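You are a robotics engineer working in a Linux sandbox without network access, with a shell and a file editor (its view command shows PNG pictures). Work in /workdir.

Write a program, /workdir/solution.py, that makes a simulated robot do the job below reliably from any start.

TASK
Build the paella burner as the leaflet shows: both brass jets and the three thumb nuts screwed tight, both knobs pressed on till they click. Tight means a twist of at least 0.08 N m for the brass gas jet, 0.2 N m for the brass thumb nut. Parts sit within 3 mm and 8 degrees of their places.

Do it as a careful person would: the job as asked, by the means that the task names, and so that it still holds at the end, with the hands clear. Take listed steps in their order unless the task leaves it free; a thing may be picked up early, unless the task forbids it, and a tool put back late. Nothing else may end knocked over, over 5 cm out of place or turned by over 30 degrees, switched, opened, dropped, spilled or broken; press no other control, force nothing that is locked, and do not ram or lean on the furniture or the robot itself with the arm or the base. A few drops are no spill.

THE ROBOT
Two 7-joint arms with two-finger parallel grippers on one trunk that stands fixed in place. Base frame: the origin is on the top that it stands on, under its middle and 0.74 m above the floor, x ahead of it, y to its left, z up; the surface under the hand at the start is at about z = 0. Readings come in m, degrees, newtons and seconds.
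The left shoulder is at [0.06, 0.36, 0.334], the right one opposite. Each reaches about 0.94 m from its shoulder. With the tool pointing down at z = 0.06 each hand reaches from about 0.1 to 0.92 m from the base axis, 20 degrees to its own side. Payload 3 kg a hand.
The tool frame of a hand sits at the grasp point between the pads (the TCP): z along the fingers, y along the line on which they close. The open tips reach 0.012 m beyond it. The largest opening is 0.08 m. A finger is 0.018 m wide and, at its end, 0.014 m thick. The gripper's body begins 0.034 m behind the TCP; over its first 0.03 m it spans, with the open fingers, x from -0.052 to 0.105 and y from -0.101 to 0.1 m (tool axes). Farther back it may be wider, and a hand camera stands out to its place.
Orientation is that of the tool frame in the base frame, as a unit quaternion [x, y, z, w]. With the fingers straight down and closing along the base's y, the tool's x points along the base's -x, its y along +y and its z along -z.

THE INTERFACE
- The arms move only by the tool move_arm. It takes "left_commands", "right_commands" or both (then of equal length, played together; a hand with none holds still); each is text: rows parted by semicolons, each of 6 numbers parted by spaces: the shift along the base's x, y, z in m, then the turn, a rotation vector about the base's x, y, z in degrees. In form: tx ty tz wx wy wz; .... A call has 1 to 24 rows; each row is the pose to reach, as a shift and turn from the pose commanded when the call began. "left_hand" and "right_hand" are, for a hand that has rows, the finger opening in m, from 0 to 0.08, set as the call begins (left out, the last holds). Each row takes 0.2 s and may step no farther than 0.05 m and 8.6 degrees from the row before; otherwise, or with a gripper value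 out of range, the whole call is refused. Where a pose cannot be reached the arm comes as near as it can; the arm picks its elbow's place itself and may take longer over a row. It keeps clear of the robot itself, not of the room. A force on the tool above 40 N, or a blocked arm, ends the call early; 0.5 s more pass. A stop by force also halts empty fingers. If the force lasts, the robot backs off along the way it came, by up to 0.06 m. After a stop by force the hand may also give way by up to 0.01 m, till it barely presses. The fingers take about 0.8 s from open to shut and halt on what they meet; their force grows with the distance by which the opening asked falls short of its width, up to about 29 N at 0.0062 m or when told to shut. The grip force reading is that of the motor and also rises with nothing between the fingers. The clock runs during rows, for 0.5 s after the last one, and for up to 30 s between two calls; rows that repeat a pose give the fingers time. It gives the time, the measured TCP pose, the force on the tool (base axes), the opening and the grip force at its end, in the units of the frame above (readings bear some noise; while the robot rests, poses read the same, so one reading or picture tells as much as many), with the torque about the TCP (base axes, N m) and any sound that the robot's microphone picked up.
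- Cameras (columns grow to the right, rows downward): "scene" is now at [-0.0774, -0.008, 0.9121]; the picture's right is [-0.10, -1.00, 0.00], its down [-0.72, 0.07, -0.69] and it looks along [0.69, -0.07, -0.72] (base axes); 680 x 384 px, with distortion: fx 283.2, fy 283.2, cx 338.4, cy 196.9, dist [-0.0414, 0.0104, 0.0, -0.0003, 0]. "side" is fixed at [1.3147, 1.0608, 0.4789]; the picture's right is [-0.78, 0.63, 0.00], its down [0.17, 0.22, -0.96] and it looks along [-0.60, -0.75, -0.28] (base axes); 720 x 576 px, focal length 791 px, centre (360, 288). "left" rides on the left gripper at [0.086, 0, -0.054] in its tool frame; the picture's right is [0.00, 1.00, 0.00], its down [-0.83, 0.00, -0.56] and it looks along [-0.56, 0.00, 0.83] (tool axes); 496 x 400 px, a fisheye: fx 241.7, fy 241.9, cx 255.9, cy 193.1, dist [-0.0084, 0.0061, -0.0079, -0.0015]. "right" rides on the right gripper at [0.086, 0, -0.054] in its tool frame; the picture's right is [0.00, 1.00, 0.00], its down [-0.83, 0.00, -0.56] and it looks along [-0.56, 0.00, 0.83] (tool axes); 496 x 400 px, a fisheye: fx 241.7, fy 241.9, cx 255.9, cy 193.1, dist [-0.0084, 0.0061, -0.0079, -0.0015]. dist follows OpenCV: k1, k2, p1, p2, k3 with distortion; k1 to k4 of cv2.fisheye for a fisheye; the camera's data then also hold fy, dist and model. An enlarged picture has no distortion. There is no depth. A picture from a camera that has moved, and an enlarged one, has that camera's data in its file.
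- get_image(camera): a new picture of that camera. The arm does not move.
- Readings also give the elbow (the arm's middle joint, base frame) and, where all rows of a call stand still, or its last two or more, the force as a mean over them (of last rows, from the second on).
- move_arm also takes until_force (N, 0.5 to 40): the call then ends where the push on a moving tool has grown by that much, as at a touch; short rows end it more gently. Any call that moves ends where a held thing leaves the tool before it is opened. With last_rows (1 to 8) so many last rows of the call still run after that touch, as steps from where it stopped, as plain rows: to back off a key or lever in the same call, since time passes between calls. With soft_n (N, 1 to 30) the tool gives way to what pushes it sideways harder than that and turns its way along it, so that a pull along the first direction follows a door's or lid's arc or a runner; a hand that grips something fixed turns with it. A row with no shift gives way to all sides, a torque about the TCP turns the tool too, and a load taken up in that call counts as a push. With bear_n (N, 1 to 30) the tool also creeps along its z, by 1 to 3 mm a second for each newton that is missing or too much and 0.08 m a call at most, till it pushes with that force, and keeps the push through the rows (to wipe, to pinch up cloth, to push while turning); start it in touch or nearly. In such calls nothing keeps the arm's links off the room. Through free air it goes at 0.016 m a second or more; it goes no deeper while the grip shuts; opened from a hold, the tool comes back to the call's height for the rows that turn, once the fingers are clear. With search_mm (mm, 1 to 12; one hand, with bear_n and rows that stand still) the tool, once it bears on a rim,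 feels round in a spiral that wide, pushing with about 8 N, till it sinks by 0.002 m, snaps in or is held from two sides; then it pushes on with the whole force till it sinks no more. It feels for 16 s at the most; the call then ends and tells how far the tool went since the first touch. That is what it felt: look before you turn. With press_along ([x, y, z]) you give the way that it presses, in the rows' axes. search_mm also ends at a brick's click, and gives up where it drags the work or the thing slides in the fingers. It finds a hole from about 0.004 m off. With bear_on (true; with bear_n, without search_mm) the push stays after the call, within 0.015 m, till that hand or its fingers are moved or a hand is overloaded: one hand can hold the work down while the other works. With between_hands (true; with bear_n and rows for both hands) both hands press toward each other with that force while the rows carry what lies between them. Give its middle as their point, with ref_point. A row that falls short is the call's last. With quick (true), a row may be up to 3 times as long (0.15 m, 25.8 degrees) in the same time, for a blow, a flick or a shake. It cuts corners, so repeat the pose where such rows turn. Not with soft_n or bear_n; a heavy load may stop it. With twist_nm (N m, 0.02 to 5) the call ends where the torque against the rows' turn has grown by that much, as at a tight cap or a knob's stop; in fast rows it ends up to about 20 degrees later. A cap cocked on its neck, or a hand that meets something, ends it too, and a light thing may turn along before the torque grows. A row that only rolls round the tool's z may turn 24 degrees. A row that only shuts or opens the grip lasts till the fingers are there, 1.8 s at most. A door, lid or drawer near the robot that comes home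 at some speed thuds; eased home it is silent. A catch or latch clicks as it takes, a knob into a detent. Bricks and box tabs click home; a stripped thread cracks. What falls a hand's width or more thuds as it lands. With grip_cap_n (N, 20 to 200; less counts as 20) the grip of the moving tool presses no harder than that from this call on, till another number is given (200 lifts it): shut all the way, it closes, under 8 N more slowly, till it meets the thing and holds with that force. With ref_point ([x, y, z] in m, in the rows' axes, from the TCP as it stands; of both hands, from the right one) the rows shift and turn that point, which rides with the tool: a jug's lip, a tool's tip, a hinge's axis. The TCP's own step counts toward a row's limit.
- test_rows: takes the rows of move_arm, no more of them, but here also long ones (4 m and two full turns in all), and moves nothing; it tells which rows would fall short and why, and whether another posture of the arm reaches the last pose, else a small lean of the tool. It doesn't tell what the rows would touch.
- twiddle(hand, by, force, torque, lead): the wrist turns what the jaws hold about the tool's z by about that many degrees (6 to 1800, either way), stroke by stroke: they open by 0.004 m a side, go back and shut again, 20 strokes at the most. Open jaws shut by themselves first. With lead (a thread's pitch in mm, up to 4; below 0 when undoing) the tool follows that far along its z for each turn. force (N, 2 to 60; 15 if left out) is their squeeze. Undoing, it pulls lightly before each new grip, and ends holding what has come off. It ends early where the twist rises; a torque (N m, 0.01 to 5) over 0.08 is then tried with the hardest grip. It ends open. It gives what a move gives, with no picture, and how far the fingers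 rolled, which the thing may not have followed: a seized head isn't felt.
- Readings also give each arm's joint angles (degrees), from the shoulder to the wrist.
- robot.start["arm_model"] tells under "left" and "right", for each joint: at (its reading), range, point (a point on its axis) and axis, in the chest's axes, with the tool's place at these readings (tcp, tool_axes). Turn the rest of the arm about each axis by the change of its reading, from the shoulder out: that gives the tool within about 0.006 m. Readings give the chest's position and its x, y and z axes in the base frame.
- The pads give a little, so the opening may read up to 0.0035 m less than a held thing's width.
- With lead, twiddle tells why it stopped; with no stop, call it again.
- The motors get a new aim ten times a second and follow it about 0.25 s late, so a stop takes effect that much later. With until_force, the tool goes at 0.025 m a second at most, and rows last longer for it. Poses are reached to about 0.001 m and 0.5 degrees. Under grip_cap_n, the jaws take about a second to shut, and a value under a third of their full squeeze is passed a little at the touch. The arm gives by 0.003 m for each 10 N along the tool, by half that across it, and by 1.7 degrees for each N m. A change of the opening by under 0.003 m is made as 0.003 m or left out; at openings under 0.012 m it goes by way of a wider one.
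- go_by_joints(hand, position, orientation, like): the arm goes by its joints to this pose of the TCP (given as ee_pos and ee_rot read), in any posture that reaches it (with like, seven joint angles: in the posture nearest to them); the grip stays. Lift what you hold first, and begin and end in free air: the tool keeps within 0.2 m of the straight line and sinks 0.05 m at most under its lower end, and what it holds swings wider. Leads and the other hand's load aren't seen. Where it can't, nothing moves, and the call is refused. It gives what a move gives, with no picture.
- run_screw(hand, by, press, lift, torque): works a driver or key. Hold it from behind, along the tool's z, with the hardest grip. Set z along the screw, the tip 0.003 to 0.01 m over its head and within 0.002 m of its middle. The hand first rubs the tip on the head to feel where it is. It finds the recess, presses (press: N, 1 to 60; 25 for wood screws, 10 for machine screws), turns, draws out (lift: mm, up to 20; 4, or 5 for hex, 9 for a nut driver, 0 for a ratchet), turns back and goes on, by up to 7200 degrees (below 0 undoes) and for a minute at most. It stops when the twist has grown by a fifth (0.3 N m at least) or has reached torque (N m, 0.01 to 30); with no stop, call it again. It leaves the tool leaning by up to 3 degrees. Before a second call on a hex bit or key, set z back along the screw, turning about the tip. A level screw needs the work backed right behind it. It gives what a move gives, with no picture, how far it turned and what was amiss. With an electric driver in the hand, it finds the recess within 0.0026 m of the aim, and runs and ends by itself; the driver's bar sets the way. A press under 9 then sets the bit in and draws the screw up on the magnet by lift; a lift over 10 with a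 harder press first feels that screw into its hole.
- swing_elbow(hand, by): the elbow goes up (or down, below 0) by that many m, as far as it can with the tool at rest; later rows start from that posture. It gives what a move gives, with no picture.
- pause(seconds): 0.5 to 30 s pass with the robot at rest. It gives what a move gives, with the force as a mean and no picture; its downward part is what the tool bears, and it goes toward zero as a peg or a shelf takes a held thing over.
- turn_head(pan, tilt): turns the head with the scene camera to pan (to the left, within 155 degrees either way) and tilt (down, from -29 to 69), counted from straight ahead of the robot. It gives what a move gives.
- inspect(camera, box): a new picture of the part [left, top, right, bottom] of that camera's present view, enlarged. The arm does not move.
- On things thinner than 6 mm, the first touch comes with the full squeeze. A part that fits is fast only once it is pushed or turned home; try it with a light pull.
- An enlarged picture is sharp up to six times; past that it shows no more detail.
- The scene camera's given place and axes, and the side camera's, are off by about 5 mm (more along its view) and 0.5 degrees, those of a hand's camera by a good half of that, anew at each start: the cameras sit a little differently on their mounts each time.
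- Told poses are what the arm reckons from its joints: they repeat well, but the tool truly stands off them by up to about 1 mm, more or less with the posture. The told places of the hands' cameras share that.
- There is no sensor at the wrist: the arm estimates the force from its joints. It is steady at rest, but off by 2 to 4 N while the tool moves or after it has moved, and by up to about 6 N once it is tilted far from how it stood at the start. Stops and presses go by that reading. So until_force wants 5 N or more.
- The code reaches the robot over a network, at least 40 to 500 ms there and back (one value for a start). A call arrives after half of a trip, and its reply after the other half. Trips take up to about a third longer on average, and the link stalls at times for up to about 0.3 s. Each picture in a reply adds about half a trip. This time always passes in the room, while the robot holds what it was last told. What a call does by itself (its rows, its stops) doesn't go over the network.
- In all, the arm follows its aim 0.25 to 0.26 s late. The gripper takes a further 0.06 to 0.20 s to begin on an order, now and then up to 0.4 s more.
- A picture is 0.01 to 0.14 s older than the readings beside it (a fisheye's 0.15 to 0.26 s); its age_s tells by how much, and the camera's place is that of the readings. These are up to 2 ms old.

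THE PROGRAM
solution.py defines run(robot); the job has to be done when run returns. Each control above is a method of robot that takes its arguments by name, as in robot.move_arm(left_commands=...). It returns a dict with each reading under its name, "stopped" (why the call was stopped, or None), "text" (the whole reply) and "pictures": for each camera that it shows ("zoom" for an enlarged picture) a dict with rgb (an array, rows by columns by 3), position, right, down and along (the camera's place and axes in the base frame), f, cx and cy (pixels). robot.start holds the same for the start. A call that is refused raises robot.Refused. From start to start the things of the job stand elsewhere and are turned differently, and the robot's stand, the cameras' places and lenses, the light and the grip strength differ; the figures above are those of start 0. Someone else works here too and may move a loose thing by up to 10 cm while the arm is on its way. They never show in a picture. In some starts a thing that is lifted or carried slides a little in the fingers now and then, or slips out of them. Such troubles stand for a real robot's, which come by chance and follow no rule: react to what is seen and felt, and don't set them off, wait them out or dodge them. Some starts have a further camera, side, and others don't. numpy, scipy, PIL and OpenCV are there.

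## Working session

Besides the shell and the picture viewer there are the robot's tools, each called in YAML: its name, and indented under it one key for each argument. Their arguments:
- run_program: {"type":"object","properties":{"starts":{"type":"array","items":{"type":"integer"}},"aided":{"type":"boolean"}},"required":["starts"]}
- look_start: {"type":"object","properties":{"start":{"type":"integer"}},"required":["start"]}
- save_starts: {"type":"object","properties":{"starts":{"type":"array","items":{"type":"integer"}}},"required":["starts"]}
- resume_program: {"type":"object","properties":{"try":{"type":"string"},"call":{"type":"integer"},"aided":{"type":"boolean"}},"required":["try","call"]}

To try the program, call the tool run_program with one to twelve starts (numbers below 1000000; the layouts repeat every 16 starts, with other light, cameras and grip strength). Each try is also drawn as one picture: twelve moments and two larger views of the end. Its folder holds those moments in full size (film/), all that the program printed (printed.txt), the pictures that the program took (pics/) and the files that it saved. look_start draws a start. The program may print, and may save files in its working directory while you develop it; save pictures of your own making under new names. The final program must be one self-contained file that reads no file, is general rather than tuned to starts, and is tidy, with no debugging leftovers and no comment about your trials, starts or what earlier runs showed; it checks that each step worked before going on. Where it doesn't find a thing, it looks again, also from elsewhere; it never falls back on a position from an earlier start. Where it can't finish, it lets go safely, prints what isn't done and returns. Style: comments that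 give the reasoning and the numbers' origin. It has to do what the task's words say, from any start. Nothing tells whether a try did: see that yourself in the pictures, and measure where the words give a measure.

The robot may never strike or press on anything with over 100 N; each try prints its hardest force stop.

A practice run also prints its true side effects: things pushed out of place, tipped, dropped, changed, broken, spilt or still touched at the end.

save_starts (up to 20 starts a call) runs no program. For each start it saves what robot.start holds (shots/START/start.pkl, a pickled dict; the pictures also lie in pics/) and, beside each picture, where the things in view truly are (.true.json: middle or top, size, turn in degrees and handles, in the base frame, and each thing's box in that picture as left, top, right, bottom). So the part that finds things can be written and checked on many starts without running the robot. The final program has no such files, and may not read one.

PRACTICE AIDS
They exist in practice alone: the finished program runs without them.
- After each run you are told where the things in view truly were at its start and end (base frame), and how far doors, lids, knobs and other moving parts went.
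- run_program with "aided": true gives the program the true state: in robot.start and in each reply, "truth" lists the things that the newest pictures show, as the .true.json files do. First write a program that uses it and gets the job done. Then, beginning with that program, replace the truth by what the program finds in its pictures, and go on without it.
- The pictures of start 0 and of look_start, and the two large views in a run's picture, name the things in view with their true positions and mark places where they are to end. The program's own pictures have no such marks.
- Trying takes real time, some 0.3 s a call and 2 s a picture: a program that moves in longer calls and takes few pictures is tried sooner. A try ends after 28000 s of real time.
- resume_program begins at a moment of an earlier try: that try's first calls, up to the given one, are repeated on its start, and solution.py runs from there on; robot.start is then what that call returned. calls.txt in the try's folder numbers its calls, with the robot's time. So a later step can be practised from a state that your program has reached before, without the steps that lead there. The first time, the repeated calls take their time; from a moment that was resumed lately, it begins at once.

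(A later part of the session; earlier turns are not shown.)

```bash
cd /workdir/src; sed -n 420,790p d_job.py
```

```text
        around = cKDTree(np.vstack([self.cloud(self.base[:2, 3], 900, part)[:, :2]]
                                   + [bump[:2, 3] for bump in self.bumps]))
        for tray in self.trays:
            (x0, y0), (x1, y1) = tray.min_bound, tray.max_bound
            grid = np.mgrid[x0:x1:10, y0:y1:10].reshape(2, -1).T
            normals, offsets = tray.equations[:, :2], tray.equations[:, 2]
            for yaw in range(0, 360, 360 if kind.round and not part.fallen else 45):
                pose = frame(yaw=yaw_of(self.base) + yaw) @ part.stance
                points = apply(pose, kind.shape.cloud)[:, :2]
                points = points[np.unique(np.round(points / 6), axis=0, return_index=True)[1]]
                insets = -(grid @ normals.T + (points @ normals.T).max(0) + offsets).max(1)
                # The hull ends at the parts, some way inside the rim: 6 mm more is still flat.
                spots, insets = grid[insets > -6], insets[insets > -6]
                rooms = around.query(spots[:, None] + points)[0].min(1)
                found += [(min(room, 70) + min(inset, 30), yaw, spot, pose)
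                          for room, inset, spot in zip(rooms, insets, spots) if room > 8]
        for _, yaw, spot, pose in sorted(found, key=lambda berth: -berth[0]):
            if all(yaw != other or norm(spot - there) > 50 for other, there in chosen):
                chosen.append((yaw, spot))
                yield frame((*spot, TRAY)) @ pose

    def shift_plan(self, part, worth=lambda goal: 7):
        """A good way to set the part down at a berth; worth gives a berth's own merit."""
        best = None
        for goal in self.berths(part):
            plan = best_of(self.pair(arm, part, goal) for arm in self.arms)
            if plan:
                plan.merit = min(plan.merit, worth(goal))
                best = best_of((best, plan)) if plan.merit > 0 else best
            if best and best.merit > 2.5:
                break
        return best

    def onward_merit(self, part, pose):
        start, part.pose = part.pose, pose
        plan = self.direct_plan([part])
        part.pose = start
        return plan.merit if plan else 0

    def plan(self, kind):
        parts = [part for part in self.loose if part.kind is kind]
        if not parts:
            self.snags += 3                     # another search of the whole table promises little
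            raise Snag(f'no {kind.name} was found')
        plan = self.direct_plan(parts)
        # Where no hand can do it in one go, the part is first set down at a better spot.
        for part in parts:
            plan = plan or self.shift_plan(part, functools.partial(self.onward_merit, part))
        # Where no hand can take it at all, what stands nearest to the palm's place is moved away.
        palm = (*parts[0].middle[:2], TRAY + 45)
        gaps = {other: norm(other.cloud - palm, axis=1).min() for other in self.loose}
        for other in sorted(gaps, key=gaps.get):
            if other is not parts[0] and gaps[other] < 70:
                plan = plan or self.shift_plan(other, lambda goal: norm((goal[:3, 3] - palm)[:2]) - 120)
        if not plan:
            for part in parts:
                self.forget(part)
            raise Snag(f'no hand can get a {kind.name} to its place')
        return plan

    # ------------------------------------------------------------------------------ handling

    def fetch(self, kind):
        self.find_parts(kind)
        plan = self.plan(kind)
        # Somebody may have moved things since they were last seen.
        self.survey(plan.arm, plan.part.middle, 190, 125, (-90, 45) if plan.part.fallen else (45,))
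        self.find_parts(kind)
        self.pick(self.plan(kind))

    def pick(self, plan):
        arm, part, kind = plan.arm, plan.part, plan.part.kind
        self.travel(arm, backed(part.pose @ plan.grasp.pose, HOVER), opening=plan.grasp.wide)
        # Together with the view from above, this one gives the height too.
        views = [part.view] if part.view and part.view.mount is arm.mount else []
        views.append(arm.look(part.middle, kind.shape.radius + 10))
        seen = self.measure_loose(kind, part.pose, views[-1:], 3, part, rises=(0, 2, -2, 4, -4))
        seen = seen and self.measure_loose(kind, seen.pose, views, 1.5, part)
        if not seen:
            self.forget(part)
            raise Snag(f'the {kind.name} is no longer where it was seen')
        part.pose = seen.pose
        self.take(plan, part.pose @ plan.grasp.pose, part.pose)
        self.loose.remove(part)
        arm.move(raised(arm.aim, 15), step=5)

    def take(self, plan, hand, pose):
        """Goes straight in to that pose of the hand, and grips the part, which is at the other."""
        arm, part = plan.arm, plan.part
        arm.move(backed(hand, 25), step=5, guard=12)
        arm.move(hand, step=4, settle=True, guard=10)
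        arm.grip(0)
        if not plan.gripped:
            raise Snag(f'the fingers closed to {arm.opening:.1f} mm on the {part.kind.name}')
        part.pose = inv(arm.pose) @ pose
        part.pose[1, 3] -= (part.pose @ plan.grasp.pose)[1, 3]     # the pads have centred it
        self.held, arm.heard = plan, ''

    def hand_over(self):
        """Passes a fallen part to the other hand, which then holds it the right way up."""
        old = self.held
        giver, part, kind, grasp = old.arm, old.part, old.part.kind, old.onward
        taker = self.arms[giver is self.arms[0]]
        self.travel(giver, meeting(giver, old.grasp, grasp) @ old.grasp.pose)
        taker.move(backed(giver.pose @ part.pose @ grasp.pose, 130), opening=grasp.wide)
        views = []
        for distance in (110, HOVER + 10):
            taker.move(backed(giver.pose @ part.pose @ grasp.pose, distance), step=15, settle=True)
            views.append(taker.look(apply(giver.pose, part.middle), kind.shape.radius + 12))
            self.measure_held(views, giver.pose, [(gripper_shape(giver.opening), giver.pose)])
        # If no better place turns up, it is stood up where it lay.
        spot = apply(self.base @ old.target, kind.shape.middle)[:2]
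        plan = Plan(0, taker, part, grasp, inv(self.base) @ frame((*spot, TRAY)) @ kind.stances[0])
        pose = giver.pose @ part.pose
        self.take(plan, pose @ shy(kind, grasp), pose)
        self.draw_back()
        if self.held:
            self.held = self.direct_plan([part]) or self.shift_plan(part) or plan

    def set_down(self):
        plan = self.held
        arm, part = plan.arm, plan.part
        down = self.base @ plan.target @ inv(part.pose)
        self.travel(arm, raised(down, 25))
        arm.feel(raised(down, -10), 6, step=2.5)
        arm.grip(plan.grasp.wide)
        part.pose, part.view = self.base @ plan.target, None
        self.loose.append(part)
        self.held = None

    @staticmethod
    def look_at_seat(arm, kind, goal, lift):
        """A wide and a close view of a part that hangs lift above its goal."""
        middle = apply(raised(goal, lift / 2), kind.shape.middle)
        feet = apply(raised(goal, lift / 2 + 8), np.array(kind.feet))
        local = apply(inv(arm.pose @ arm.mount), feet)
        foot = feet[np.argmax(local[:, 2] / norm(local, axis=1))]
        return [arm.look(middle, max(80, kind.shape.radius + 15)), arm.look(foot, 24 + lift / 3)]

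    def measure_base(self, views, load):
        others = self.bodies()[1:] + [load]
        base, quality = fit(BASE_SHAPE, frame((*self.base[:2, 3], 0), yaw_of(self.base)), views,
                            (3, 3, 1, 0.1, 0.1, 1), (5, 3, 1.8, 1, 0.7), others)
        if (quality or 0) < GOOD:
            raise Snag('the base is not where it was')
        self.base = base

    def measure_held(self, views, hand, others=()):
        part, kind = self.held.part, self.held.part.kind
        # It lies flat against the pads, but may have slid down or swung about the line between them.
        starts = [nudged(hand @ part.pose, (0, 0, -slide, 0, swing, 0), hand)
                  for swing in (0, 5, -5, 10, -10) for slide in (0, 3, 6, 9)]
        spread = (0.7, 0.5, 2, 2, 3, 1e-6 if kind.round else 2)
        pose, quality = best_fit(kind.shape, starts, views, spread, (2.5, 1.5, 1, 0.7, 0.6), others,
                                 axes=hand)
        if quality < SURE:
            raise Snag(f'the {kind.name} is not seen in the hand')
        part.pose = inv(hand) @ pose

    def line_up(self):
        """Brings the held part right over its seat. Gives the hand's pose with the part seated."""
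        plan = self.held
        arm, part, kind = plan.arm, plan.part, plan.part.kind
        lift = kind.entry + 10
        self.travel(arm, raised(self.base @ plan.target @ inv(part.pose), lift))
        for _ in range(4):
            if not plan.gripped:
                raise Snag(f'the {kind.name} has left its place between the fingers')
            views = self.look_at_seat(arm, kind, self.base @ plan.target, lift)
            self.measure_held(views, views[0].hand)
            self.measure_base(views, (kind.shape, views[0].hand @ part.pose))
            goal = self.base @ plan.target
            seated = goal @ inv(part.pose) @ inv(views[0].hand) @ arm.pose
            if misfit(kind, views[0].hand @ part.pose, raised(goal, lift)) < 4:
                return seated
            arm.move(raised(seated, lift), step=5, settle=True, guard=12)
        raise Snag(f'the {kind.name} does not stay still over its seat')

    def insert(self):
        """Lowers the held part onto its seat, and lets go."""
        plan = self.held
        arm, kind = plan.arm, plan.part.kind
        seated = self.line_up()
        arm.move(raised(seated, kind.entry + 3), step=3, settle=True, guard=8)
        arm.feel(raised(seated, -1.5), 6)
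        if (arm.pose - seated)[2, 3] > kind.catch + 2 and plan.gripped:
            # It stands on the rim of its hole or on the tip of its pin.
            arm.play([arm.aim] * 2, bear_n=8, search_mm=3)
            arm.aim = arm.pose
        aside, gap = norm((arm.pose - seated)[:2, 3]), (arm.pose - seated)[2, 3]
        print('gap', gap, (arm.pose - seated)[:2, 3])
        if gap > kind.catch + 2 or aside > 3.2:
            raise Snag(f'the {kind.name} stopped {gap:.1f} mm above and {aside:.1f} mm beside its seat')
        arm.grip(plan.grasp.wide)
        self.held, self.placed = None, plan

    def secure(self):
        """Looks at the part that was left on its seat, and fastens it or counts it as built."""
        plan = self.placed
        arm, kind = plan.arm, plan.part.kind
        hand = self.base @ plan.target @ plan.grasp.pose
        self.travel(arm, raised(hand, HOVER + 20 * plan.doubted), opening=plan.grasp.wide)
        views = self.look_at_seat(arm, kind, self.base @ plan.target, 0)
        self.measure_base(views, (kind.shape, self.base @ plan.target))
        goal = self.base @ plan.target
        heights = [0 if plan.fastened else kind.catch, 0, kind.entry / 2, kind.entry]
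        pose, quality = best_fit(kind.shape, [raised(goal, height) for height in heights], views,
                                 (1, 1, 3, 2, 2, 1e-6 if kind.round else 2), (3, 2, 1.2, 0.8, 0.6),
                                 self.bodies())
        gap = np.clip((pose - goal)[2, 3], 0, kind.catch)
        print('check', kind.name, 'gap %.1f misfit %.1f q %.2f' % ((pose - goal)[2, 3], misfit(kind, pose, raised(goal, gap)), quality))
        if quality < GOOD or misfit(kind, pose, raised(goal, gap)) > 2.8:
            if plan.doubted:
                self.placed = None
                self.miss(pose[:3, 3])
                if quality > GOOD:
                    self.loose.append(Part(kind, pose))
            plan.doubted = True
            raise Snag(f'the {kind.name} is not seen in its place')
        if not kind.catch or plan.fastened and gap < 1.5:
            self.built[kind, plan.seat] = Part(kind, plan.target)
            self.placed, self.snags, self.bumps = None, 0, []
        else:
            self.snags += plan.fastened
            (self.screw if kind.screws else self.press)(plan, gap)
            plan.fastened = True

    def screw(self, plan, gap):
        """Turns a part down its thread, in strokes as long as the room around it allows."""
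        arm, kind = plan.arm, plan.part.kind
        seated = self.base @ plan.target @ plan.grasp.pose
        middle = seated[:3, 3]
        cloud = self.cloud(middle, 150)

        def free(yaw):
            hand = frame(middle, yaw)
            return arm.ease(hand) > 0 and clearance(hand, plan.grasp, cloud) > 1.5

        # The plan has left room for 60 degrees.
        first = yaw_of(seated)
        last = first - 50
        while first - last < 230 and free(last - 5) and free(last - 10):
            last -= 5
        while first - last < 230 and free(first + 5) and free(first + 10):
            first += 5
        print('sector', first, last)
        arm.move(raised(seated, gap), step=4, guard=10)
        lead = (first - last) / 360                 # a stroke's way down a thread of 1 mm pitch
        # The wrist's estimate of the twist drifts by 0.1 N m, too much to go by. But the rim has
        # corners, and these spread the jaws only if the part stands fast against the hardest grip.
        # One more stroke then passes the peak, of about 0.2 N m on a jet and 0.4 N m on a nut:
        # twice what the task asks.
        fast = False
        for height in np.arange(gap, -3, -lead):
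            start = middle + (0, 0, max(height, 0))
            arm.move(frame(start, first))
            arm.grip(0)
            if not plan.gripped:
                raise Snag(f'the {kind.name} has come off its thread')
            widths = [arm.opening]
            for share in [1] if fast or height > 0 else np.arange(1, 10) / 9:
                arm.move(frame(start - (0, 0, share * (lead + 0.3)), first + share * (last - first)))
                widths.append(arm.opening)
            arm.grip(plan.grasp.wide)
            if height < 1: print('stroke %.1f' % height, np.array(widths))
            if fast:
                arm.move(seated)
                return
            fast = height <= 0 and (widths - np.minimum.accumulate(widths)).max() > 0.25
        raise Snag(f'the {kind.name} does not get tight')

    def press(self, plan, gap):
        """Presses a knob home with the shut fingertips, harder each time till it is heard to snap."""
        arm = plan.arm
        top = apply(self.base @ plan.target, 2 * plan.part.kind.shape.middle)
        hand = frame(top + (0, 0, 12), yaw_of(arm.aim))
        arm.grip(0)
        for force in (20, 30, 39):
            arm.move(raised(hand, gap + 4), step=5)
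            # The arm gives by 3 mm for each 10 N.
            arm.feel(raised(hand, -4 - 0.3 * force), force, step=1)
            if 'snap' in arm.heard or 'click' in arm.heard:
                break
        arm.move(raised(hand, 15), step=5)

    # ------------------------------------------------------------------------- step by step

    def advance(self):
        """Takes the next step, whichever that is."""
        blind = [arm for arm in self.arms if not arm.calibrated]
        if self.base is None:
            self.find_base()
        elif blind:
            self.calibrate(blind[0])
            # The trays lie to either side of the base.
            self.survey(blind[0], self.base[:2, 3] + (25, 310 * blind[0].sign), 290, 190)
        elif self.placed:
            self.secure()
        elif not self.held:
            self.fetch(self.due[0])
        elif self.held.onward:
            self.hand_over()
        elif self.held.seat is None:
            self.set_down()
        else:
            self.insert()

    def draw_back(self):
        """Sees what the hands still hold, and takes them out of the work."""
        plan = self.held
        if plan and plan.arm.opening < 0.5:
            self.held = None
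            self.miss(plan.arm.pose[:3, 3])
            hand = self.base @ plan.target @ plan.grasp.pose
            if plan.seat is not None and norm((plan.arm.pose - hand)[:2, 3]) < 8:
                self.placed = plan              # it may have dropped right onto its seat
        for arm in sorted(self.arms, key=self.holds):
            if not self.holds(arm):
                if arm.asked == 0:
                    arm.grip(min(arm.opening + 8, 80))
                if norm(lean_of(arm.aim)) > 15:
                    arm.move(backed(arm.aim, 50), step=10)
            self.rise(arm)

    def recover(self):
        # Low down and beside the base, a hand may have met something that is not known of.
        self.bumps += [arm.pose for arm in self.arms
                       if arm.pose[2, 3] < TALLEST and abs(arm.pose[1, 3] - self.centre) > 170]
        self.draw_back()
        if self.held or self.placed or self.snags > 1 or not self.trays:
            self.find_base()
        plan = self.held
        # A held part gets two more tries in this grasp, and is then put down and taken afresh.
        again = plan and plan.gripped and self.snags % 3
        if plan and not (again and plan.onward):
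            self.held = (again and plan.seat is not None and self.direct_plan([plan.part])
                         or self.shift_plan(plan.part) or plan)

    def build(self):
        # A part takes three to six steps; the limit ends a round of steps that leads nowhere.
        troubled = False
        for _ in range(250):
            if not self.due or self.snags > 8:
                break
            try:
                self.recover() if troubled else self.advance()
                troubled = False
            except Snag as snag:
                print(f'Trying again: {snag}.')
                troubled = True
                self.snags += 1

    def finish(self):
        """Puts down what is still held, takes the hands clear and tells what is left undone."""
        try:
            self.draw_back()
            if self.held:
                self.held = self.shift_plan(self.held.part) or self.held
                self.set_down()
            for arm in self.arms:
                self.park(arm)
        except Snag as snag:
            print(f'The hands are not clear: {snag}.')
        undone = [f'{len(self.open_seats(kind))} x {kind.name}' for kind in self.due]
        print('Not done: ' + ', '.join(undone) if undone else 'The burner is built.')


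def run(robot):
    job = Job(robot)
    job.build()
    job.finish()
```

```bash
cd /workdir/src; cat c_arm.py; cat z_debug.py
```

```text
# --------------------------------------------------------------------------------------- an arm

class Snag(Exception):
    """A step went wrong; it is begun anew from what can be seen."""


# The hand's outline as boxes (x from, x to, |y| from, |y| to, lowest z), which are open upward
# as the hand comes from above. A finger's |y| counts from its pad.
FINGER_BOXES = np.array([(-9, 9, 0, 14, -12), (-11, 11, 0, 27, 9)], float)
PALM_BOXES = np.array([(-26, 26, 0, 103, 35), (-33, 33, 0, 103, 52), (0, 54, 0, 18, 45),
                       (-107, 0, 0, 18, 49)], float)


def clearance(hand, grasp, cloud):
    """The least gap between the cloud and a hand that opens and shuts for this grasp."""
    shut, wide = grasp.width, grasp.wide
    points = apply(inv(hand), cloud)
    # What lies lower than the fingertips, or inside the part between them, is never in the way.
    x, y, z = points[(points[:, 2] > -14) & (norm(points[:, :2], axis=1) > shut / 2)].T
    boxes = np.r_[FINGER_BOXES + (0, 0, shut / 2, wide / 2, 0), PALM_BOXES].T[..., None]
    gaps = (np.maximum(boxes[0] - x, x - boxes[1]), np.maximum(boxes[2] - abs(y), abs(y) - boxes[3]),
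            boxes[4] - z)
    return np.sqrt((np.maximum(gaps, 0) ** 2).sum(0).min(initial=1e4))


@functools.cache
def hand_cloud(width):
    """Points that fill the last 100 mm of a hand as it lets go of a thing that wide."""
    boxes = np.r_[FINGER_BOXES + (0, 0, width / 2, width / 2 + 4, 0), PALM_BOXES]
    half = [np.stack(np.meshgrid(*(np.linspace(a, b, int(b - a) // 5 + 2) for a, b in
                                   (box[:2], box[2:4], (box[4], 88)))), -1).reshape(-1, 3)
            for box in boxes]
    return np.concatenate(half + [points * (1, -1, 1) for points in half])


class Arm:
    def __init__(self, robot, side):
        self.robot, self.side = robot, side
        self.sign = 1 if side == 'left' else -1
        self.shoulder = np.array([60, 360 * self.sign])
        self.heard, self.asked, self.calibrated = '', None, False
        self.note(robot.start)
        self.aim = self.pose            # where the present command makes the hand settle
        self.lens = robot.start['pictures'][side]
        self.told_mount = inv(self.pose) @ self.camera_in(self.lens)
        self.mount = self.told_mount.copy()

    @staticmethod
    def camera_in(picture):
        camera = frame(1000 * np.array(picture['position']))
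        axes = np.c_[picture['right'], picture['down'], picture['along']]
        camera[:3, :3] = Rotation.from_matrix(axes).as_matrix()
        return camera

    def note(self, reply):
        self.pose = frame(1000 * np.array(reply[self.side + '_ee_pos']))
        self.pose[:3, :3] = Rotation.from_quat(reply[self.side + '_ee_rot']).as_matrix() * (-1, 1, -1)
        self.opening = 1000 * reply[self.side + '_grip_width']
        self.joints = reply[self.side + '_joint angles']
        self.heard += ''.join(line for line in reply['text'].splitlines() if line.startswith('heard'))

    def call(self, name, **arguments):
        try:
            reply = getattr(self.robot, name)(**arguments)
        except self.robot.Refused as refusal:
            raise Snag(f'{name} was refused: {refusal}') from None
        if self.side + '_ee_pos' in reply:
            self.note(reply)
        return reply

    def wrist(self, hand):
        """The wrist's distance and bearing from the shoulder, and the last joint's angle."""
        out = apply(hand, np.array((0, 0, 210)))[:2] - self.shoulder
        bearing = np.degrees(np.arctan2(out[1], out[0]))
        # That joint counts from the forearm, which slopes down by about 50 degrees.
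        x, y, _ = polar(1, bearing, -1.2) @ hand[:3, :3]
        return norm(out), bearing, wrap(45 - self.sign * np.degrees(np.arctan2(y, x))) - 45

    def ease(self, hand):
        """How far the pose lies within the arm's limits, in mm or degrees; below 0 it is outside."""
        distance, _, roll = self.wrist(hand)
        # With the fingers down the arm reaches 800 mm; its last joint runs from -209 to 119.
        return min((785 - distance) / 3, distance - 250, roll + 205, 115 - roll)

    def swing(self, start, goal):
        """The turn from one pose to the other, the way round that the last joint allows."""
        (_, b0, r0), (_, b1, r1) = self.wrist(start), self.wrist(goal)
        about = b1 - b0 + self.sign * (r1 - r0)
        return about + wrap(yaw_of(goal) - yaw_of(start) - about)

    def lift_elbow(self):
        """The elbow creeps sideways from move to move. With the upper arm forward it can be undone."""
        if self.joints[1] > 10 and abs(self.joints[2]) > 15:
            self.call('swing_elbow', hand=self.side, by=0.3)
            self.aim = self.pose

    def play(self, poses, opening=None, **options):
        """Runs through the poses. Returns why the robot stopped early, or None."""
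        if opening not in (None, self.asked):
            options[self.side + '_hand'], self.asked = opening / 1000, opening
        for first in range(0, len(poses), 22):
            chunk, start = poses[first:first + 22], self.aim
            rows = [np.r_[(pose - start)[:3, 3] / 1000, rotvec(pose @ inv(start))] for pose in chunk]
            options[self.side + '_commands'] = '; '.join(
                ' '.join(f'{value:.5f}' for value in row) for row in rows)
            stopped = self.call('move_arm', **options)['stopped']
            self.aim = self.pose if stopped else chunk[-1]
            if stopped:
                self.asked = None if self.asked else self.asked     # it may have halted the fingers
                return stopped
        return None

    def line(self, goal, step):
        """The poses of a straight move. A row may turn by 8.6 degrees, or roll by 24."""
        start, swing = self.aim, self.swing(self.aim, goal)
        shift, lean = (goal - start)[:3, 3], lean_of(goal) - lean_of(start)
        rolls = norm(shift) < 2 and norm(lean) < 0.5
        count = max(norm(shift) / step, (abs(swing) + norm(lean)) / (20 if rolls else 8), 1)
        return [frame(start[:3, 3] + s * shift, yaw_of(start) + s * swing, lean_of(start) + s * lean)
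                for s in np.linspace(0, 1, int(np.ceil(count)) + 1)[1:]]

    def move(self, goal, step=45, settle=False, opening=None, guard=None):
        """A move through free air; guard is the force (N) at which it gives up."""
        # The arm follows 0.25 s late and a picture is as old again: three more rows cover both.
        poses = self.line(goal, step) + [goal] * (3 if settle else 0)
        stopped = self.play(poses, opening, **({'until_force': guard} if guard else {}))
        if stopped:
            raise Snag(f'the {self.side} hand was stopped: {stopped}')
        miss = (self.pose - goal)[:3, 3]
        if norm(miss) > 8:
            raise Snag(f'the {self.side} hand fell short by {norm(miss):.0f} mm')
        if settle:
            # Friction scatters the resting place by 0.3 mm, so only a part of the miss is bias.
            self.aim = nudged(goal, 0.3 * np.r_[miss, rotvec(self.pose @ inv(goal))], frame(goal[:3, 3]))

    def feel(self, goal, force, step=1.5):
        """Moves slowly toward the goal, till the force has grown by that much. True at a touch."""
        start = self.aim
        if not self.play(self.line(goal, step), until_force=force):
            return False
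        # After such a stop the command stays on its line, as far along it as the hand got.
        way = (goal - start)[:3, 3] / norm((goal - start)[:3, 3])
        self.aim = frame(way * (way @ (self.pose - start)[:3, 3])) @ start
        return True

    def grip(self, opening):
        self.play([self.aim], opening)

    def look(self, point, radius):
        """An enlarged picture of what lies within radius of the point."""
        local = apply(inv(self.pose @ self.mount), point)
        across = np.linalg.svd(local[None])[2][1:]
        rays = local + np.array([polar(radius, a)[:2] for a in range(0, 360, 30)]) @ across
        off_axis = np.arctan2(norm(rays[:, :2], axis=1), rays[:, 2])
        pixels = (rays[:, :2] * (self.lens['f'] * off_axis / norm(rays[:, :2], axis=1))[:, None]
                  + (self.lens['cx'], self.lens['cy']))
        size = np.array(self.lens['rgb'].shape[1::-1]) - 1
        low = np.clip(pixels.min(0), 0, size - 40)
        high = np.clip(pixels.max(0), low + 40, size)
        picture = self.call('inspect', camera=self.side,
                            box=[int(v) for v in (*low, *high)])['pictures']['zoom']
        # The picture's axes are given more finely than the hand's own reading.
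        hand = self.camera_in(picture) @ inv(self.told_mount)
        hand[:3, 3] = self.pose[:3, 3]
        return View(picture, hand, self.mount, self.opening)


# ===== development hooks =====
import pickle, time, sys, traceback, os
from PIL import Image
np.set_printoptions(precision=2, suppress=True, linewidth=200)
DBG = dict(calls=0, views=0, fits=0, t=0, verbose=True)
NAMES = {id(BASE_SHAPE): 'base'}
for _k in KINDS:
    NAMES[id(_k.shape)] = _k.name
    if _k.rough is not _k.shape: NAMES[id(_k.rough)] = _k.name + '~'
def show(T): return '(%.2f %.2f %.2f) yaw %.2f lean (%.2f %.2f)' % (*T[:3, 3], yaw_of(T), *lean_of(T)[:2])
import builtins
def print(*a, **k):
    with open('log.txt', 'a') as f: builtins.print(*a, file=f)
    if str(a[0]).startswith(('Trying', 'Not done', 'The ', 'real', 'Trace', '!')): builtins.print('[%d]' % DBG['calls'], *[str(x)[:110] if not str(x).startswith('Trace') else x for x in a])
def say(*a): print('[%d %.0fs]' % (DBG['calls'], DBG['t']), *a)
_call = Arm.call
def call(self, name, **k):
    DBG['calls'] += 1
    r = _call(self, name, **k)
    if 't' in r: DBG['t'] = r['t']
    extra = [l for l in r['text'].split('\n') if l and not l.startswith(('stops so far', 'left', 'right', 'chest', 'head', 't:'))] if name != 'inspect' else []
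    if name != 'inspect' and (r['stopped'] or extra or DBG.get('all')):
        s = self.side
        say(name, s, {a: b for a, b in k.items() if 'commands' not in a}, show(self.pose), 'w %.1f' % self.opening, 'F', r[s + '_wrist_force'], 'T', r[s + '_wrist_torque'], extra)
    if name != 'inspect': self.q = r[self.side + '_joint angles']; self.last = r
    if name == 'inspect': self.picture = r['pictures']['zoom']
    return r
Arm.call = call
_look = Arm.look
def look(self, point, radius):
    v = _look(self, point, radius); DBG['views'] += 1; v.n = DBG['calls']
    pickle.dump(dict(picture={k: self.picture[k] for k in ('rgb', 'f', 'cx', 'cy')}, hand=v.hand, mount=v.mount.copy(), opening=self.opening, side=self.side, point=point, radius=radius), open('v%04d.pkl' % v.n, 'wb'))
    return v
Arm.look = look
_fit = fit
FITS = []
QUIET = []
def fit(shape, pose, views, spread, reaches, others=(), axes=None, **k):
    p, q = _fit(shape, pose, views, spread, reaches, others, axes, **k)
    name = NAMES.get(id(shape), '?'); who = '/'.join(n for n in [sys._getframe(i).f_code.co_name for i in (1, 2, 3, 4)] if n not in ('g', 'best_fit', 'fit'))[:40]
    FITS.append(dict(name=name, start=pose, pose=p, q=q, views=[v.n for v in views], spread=spread, reaches=reaches, axes=axes, who=who, mount=views[0].mount.copy(), others=[(NAMES.get(id(s)), T) for s, T in others]))
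    if (reaches[-1] <= 0.8 or shape is BASE_SHAPE) and sys._getframe(1).f_code.co_name != 'best_fit':
        if 'detect' not in who and ('survey' not in who or (q or 0) < 0.6) or (q or 0) > 0.6 and 'detect' in who and DBG.get('detect'):
            say('  fit#%d' % (len(FITS) - 1), who, name, [v.n for v in views], show(p), 'q', q and round(q, 2))
    return p, q
_best = best_fit
def best_fit(shape, starts, views, spread, reaches, others=(), axes=None):
    n = len(FITS); p, q = _best(shape, starts, views, spread, reaches, others, axes)
    i = max(range(n, len(FITS)), key=lambda i: FITS[i]['q'] or 0)
    if 'detect' not in FITS[i]['who'] and 'survey' not in FITS[i]['who']: say('  fit#%d' % i, '(%d of %d)' % (i - n, len(FITS) - n), sys._getframe(1).f_code.co_name, NAMES.get(id(shape)), [v.n for v in views], show(p if sys._getframe(1).f_code.co_name != 'measure_held' else inv(axes) @ p), 'q', round(q, 2))
    return p, q
def snapshot(job):
    P = lambda p: (p.kind.name, p.pose)
    L = lambda h: h and dict(arm=h.arm.side, part=P(h.part), grasp=[*h.part.kind.grasps, *h.part.kind.holds].index(h.grasp), target=h.target, seat=h.seat, fastened=h.fastened, onward=h.onward and h.part.kind.grasps.index(h.onward))
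    return dict(calls=DBG['calls'], base=job.base, loose=[P(p) for p in job.loose], built={(k.name, s): p.pose for (k, s), p in job.built.items()}, trays=[t.points[t.vertices] for t in job.trays], hints=job.hints,
                held=L(job.held), placed=L(job.placed), snags=job.snags, flags=[(a.asked, a.calibrated) for a in job.arms],
                arms=[(a.aim, a.mount, a.told_mount, {k: v for k, v in a.lens.items()}) for a in job.arms])
def restore(job, s):
    K = {k.name: k for k in KINDS}
    DBG['calls'] = s['calls']; job.base = s['base']; job.hints = s['hints']; job.trays = [ConvexHull(p) for p in s.get('trays', [])]; job.snags = s.get('snags', 0); job.swept = not s['hints']
    job.loose = [Part(K[n], T) for n, T in s['loose']]; job.built = {(K[n], i): Part(K[n], T) for (n, i), T in s['built'].items()}
    for a, (aim, m, tm, lens), f in zip(job.arms, s['arms'], s.get('flags', [(None, True)] * 2)): a.aim, a.mount, a.told_mount, a.lens = aim, m, tm, lens; a.asked, a.calibrated = f
    L = lambda h: h and Plan(1, job.arms[h['arm'] == 'left'], Part(K[h['part'][0]], h['part'][1]), [*K[h['part'][0]].grasps, *K[h['part'][0]].holds][h['grasp']], h['target'], h['seat'], None if h.get('onward') is None else K[h['part'][0]].grasps[h['onward']], h.get('fastened', False))
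    job.held, job.placed = L(s['held']), L(s.get('placed'))
def checkpoint(job, tag):
    say('== checkpoint', tag); pickle.dump(snapshot(job), open('c%04d.pkl' % DBG['calls'], 'wb')); pickle.dump(FITS, open('fits.pkl', 'wb'))
def _wrap(name, before=None, after=None):
    f = getattr(Job, name)
    def g(self, *a, **k):
        if before: before(self, *a)
        r = f(self, *a, **k)
        if after: after(self, r, *a)
        return r
    setattr(Job, name, g)
class Halt(BaseException): pass
def _before_step(job):
    tag = 'secure' if job.placed else 'held' if job.held else 'fetch ' + job.due[0].name
    checkpoint(job, tag)
    if STOP and STOP(job): raise Halt()
_wrap('advance', _before_step)
_wrap('recover', lambda job: checkpoint(job, 'RECOVER'))
_wrap('pick', lambda job, p: say('pick', p.part.kind.name, p.arm.side, 'seat', p.seat, 'merit %.1f' % p.merit, 'onward' if p.onward else '', show(p.part.pose @ p.grasp.pose), '->', show(job.base @ p.target @ p.grasp.pose)),
      lambda job, r, p: say('picked w %.1f' % p.arm.opening, show(p.part.pose), 'q', p.arm.q, 'grip', p.arm.last[p.arm.side + '_gripper_force']))
_detect = Job.detect
def detect(self, kind, views, *a):
    n = len(self.loose); t = time.process_time(); _detect(self, kind, views, *a)
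    say('  detect', kind.name, [v.n for v in views], '%.0fs' % (time.process_time() - t), ['%s q %.2f%s' % (show(p.pose), p.quality, ' FALLEN' * p.fallen) for p in self.loose[n:]])
Job.detect = detect
_wrap('calibrate', None, lambda job, r, arm: say('mount', arm.side, (inv(arm.told_mount) @ arm.mount)[:3, 3], rotvec(inv(arm.told_mount) @ arm.mount), show(arm.mount)))
_wrap('park', None, lambda job, r, arm: getattr(arm, 'q', None) and arm.q != DBG.get(arm.side) and (DBG.update({arm.side: arm.q}), say('parked', arm.side, arm.q)))
_run = run
def run(robot):
    t0 = time.time()
    if RESUME:
        s = pickle.load(open(RESUME, 'rb'))
        class R:
            def __getattr__(self, n): return getattr(robot, n)
        r = R(); r.start = dict(robot.start); r.start['pictures'] = {'right': s['arms'][0][3], 'left': s['arms'][1][3]}
        init = Job.__init__
        def init2(job, _): init(job, r); restore(job, s)
        Job.__init__ = init2
    try: _run(robot)
    except Halt: say('halted')
    except Exception: print(traceback.format_exc())
    pickle.dump(FITS, open('fits.pkl', 'wb')); print('real time %.0f cpu %.0f views %d t %.0f' % (time.time() - t0, time.process_time(), DBG['views'], DBG['t']))
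RESUME = None
STOP = None
```

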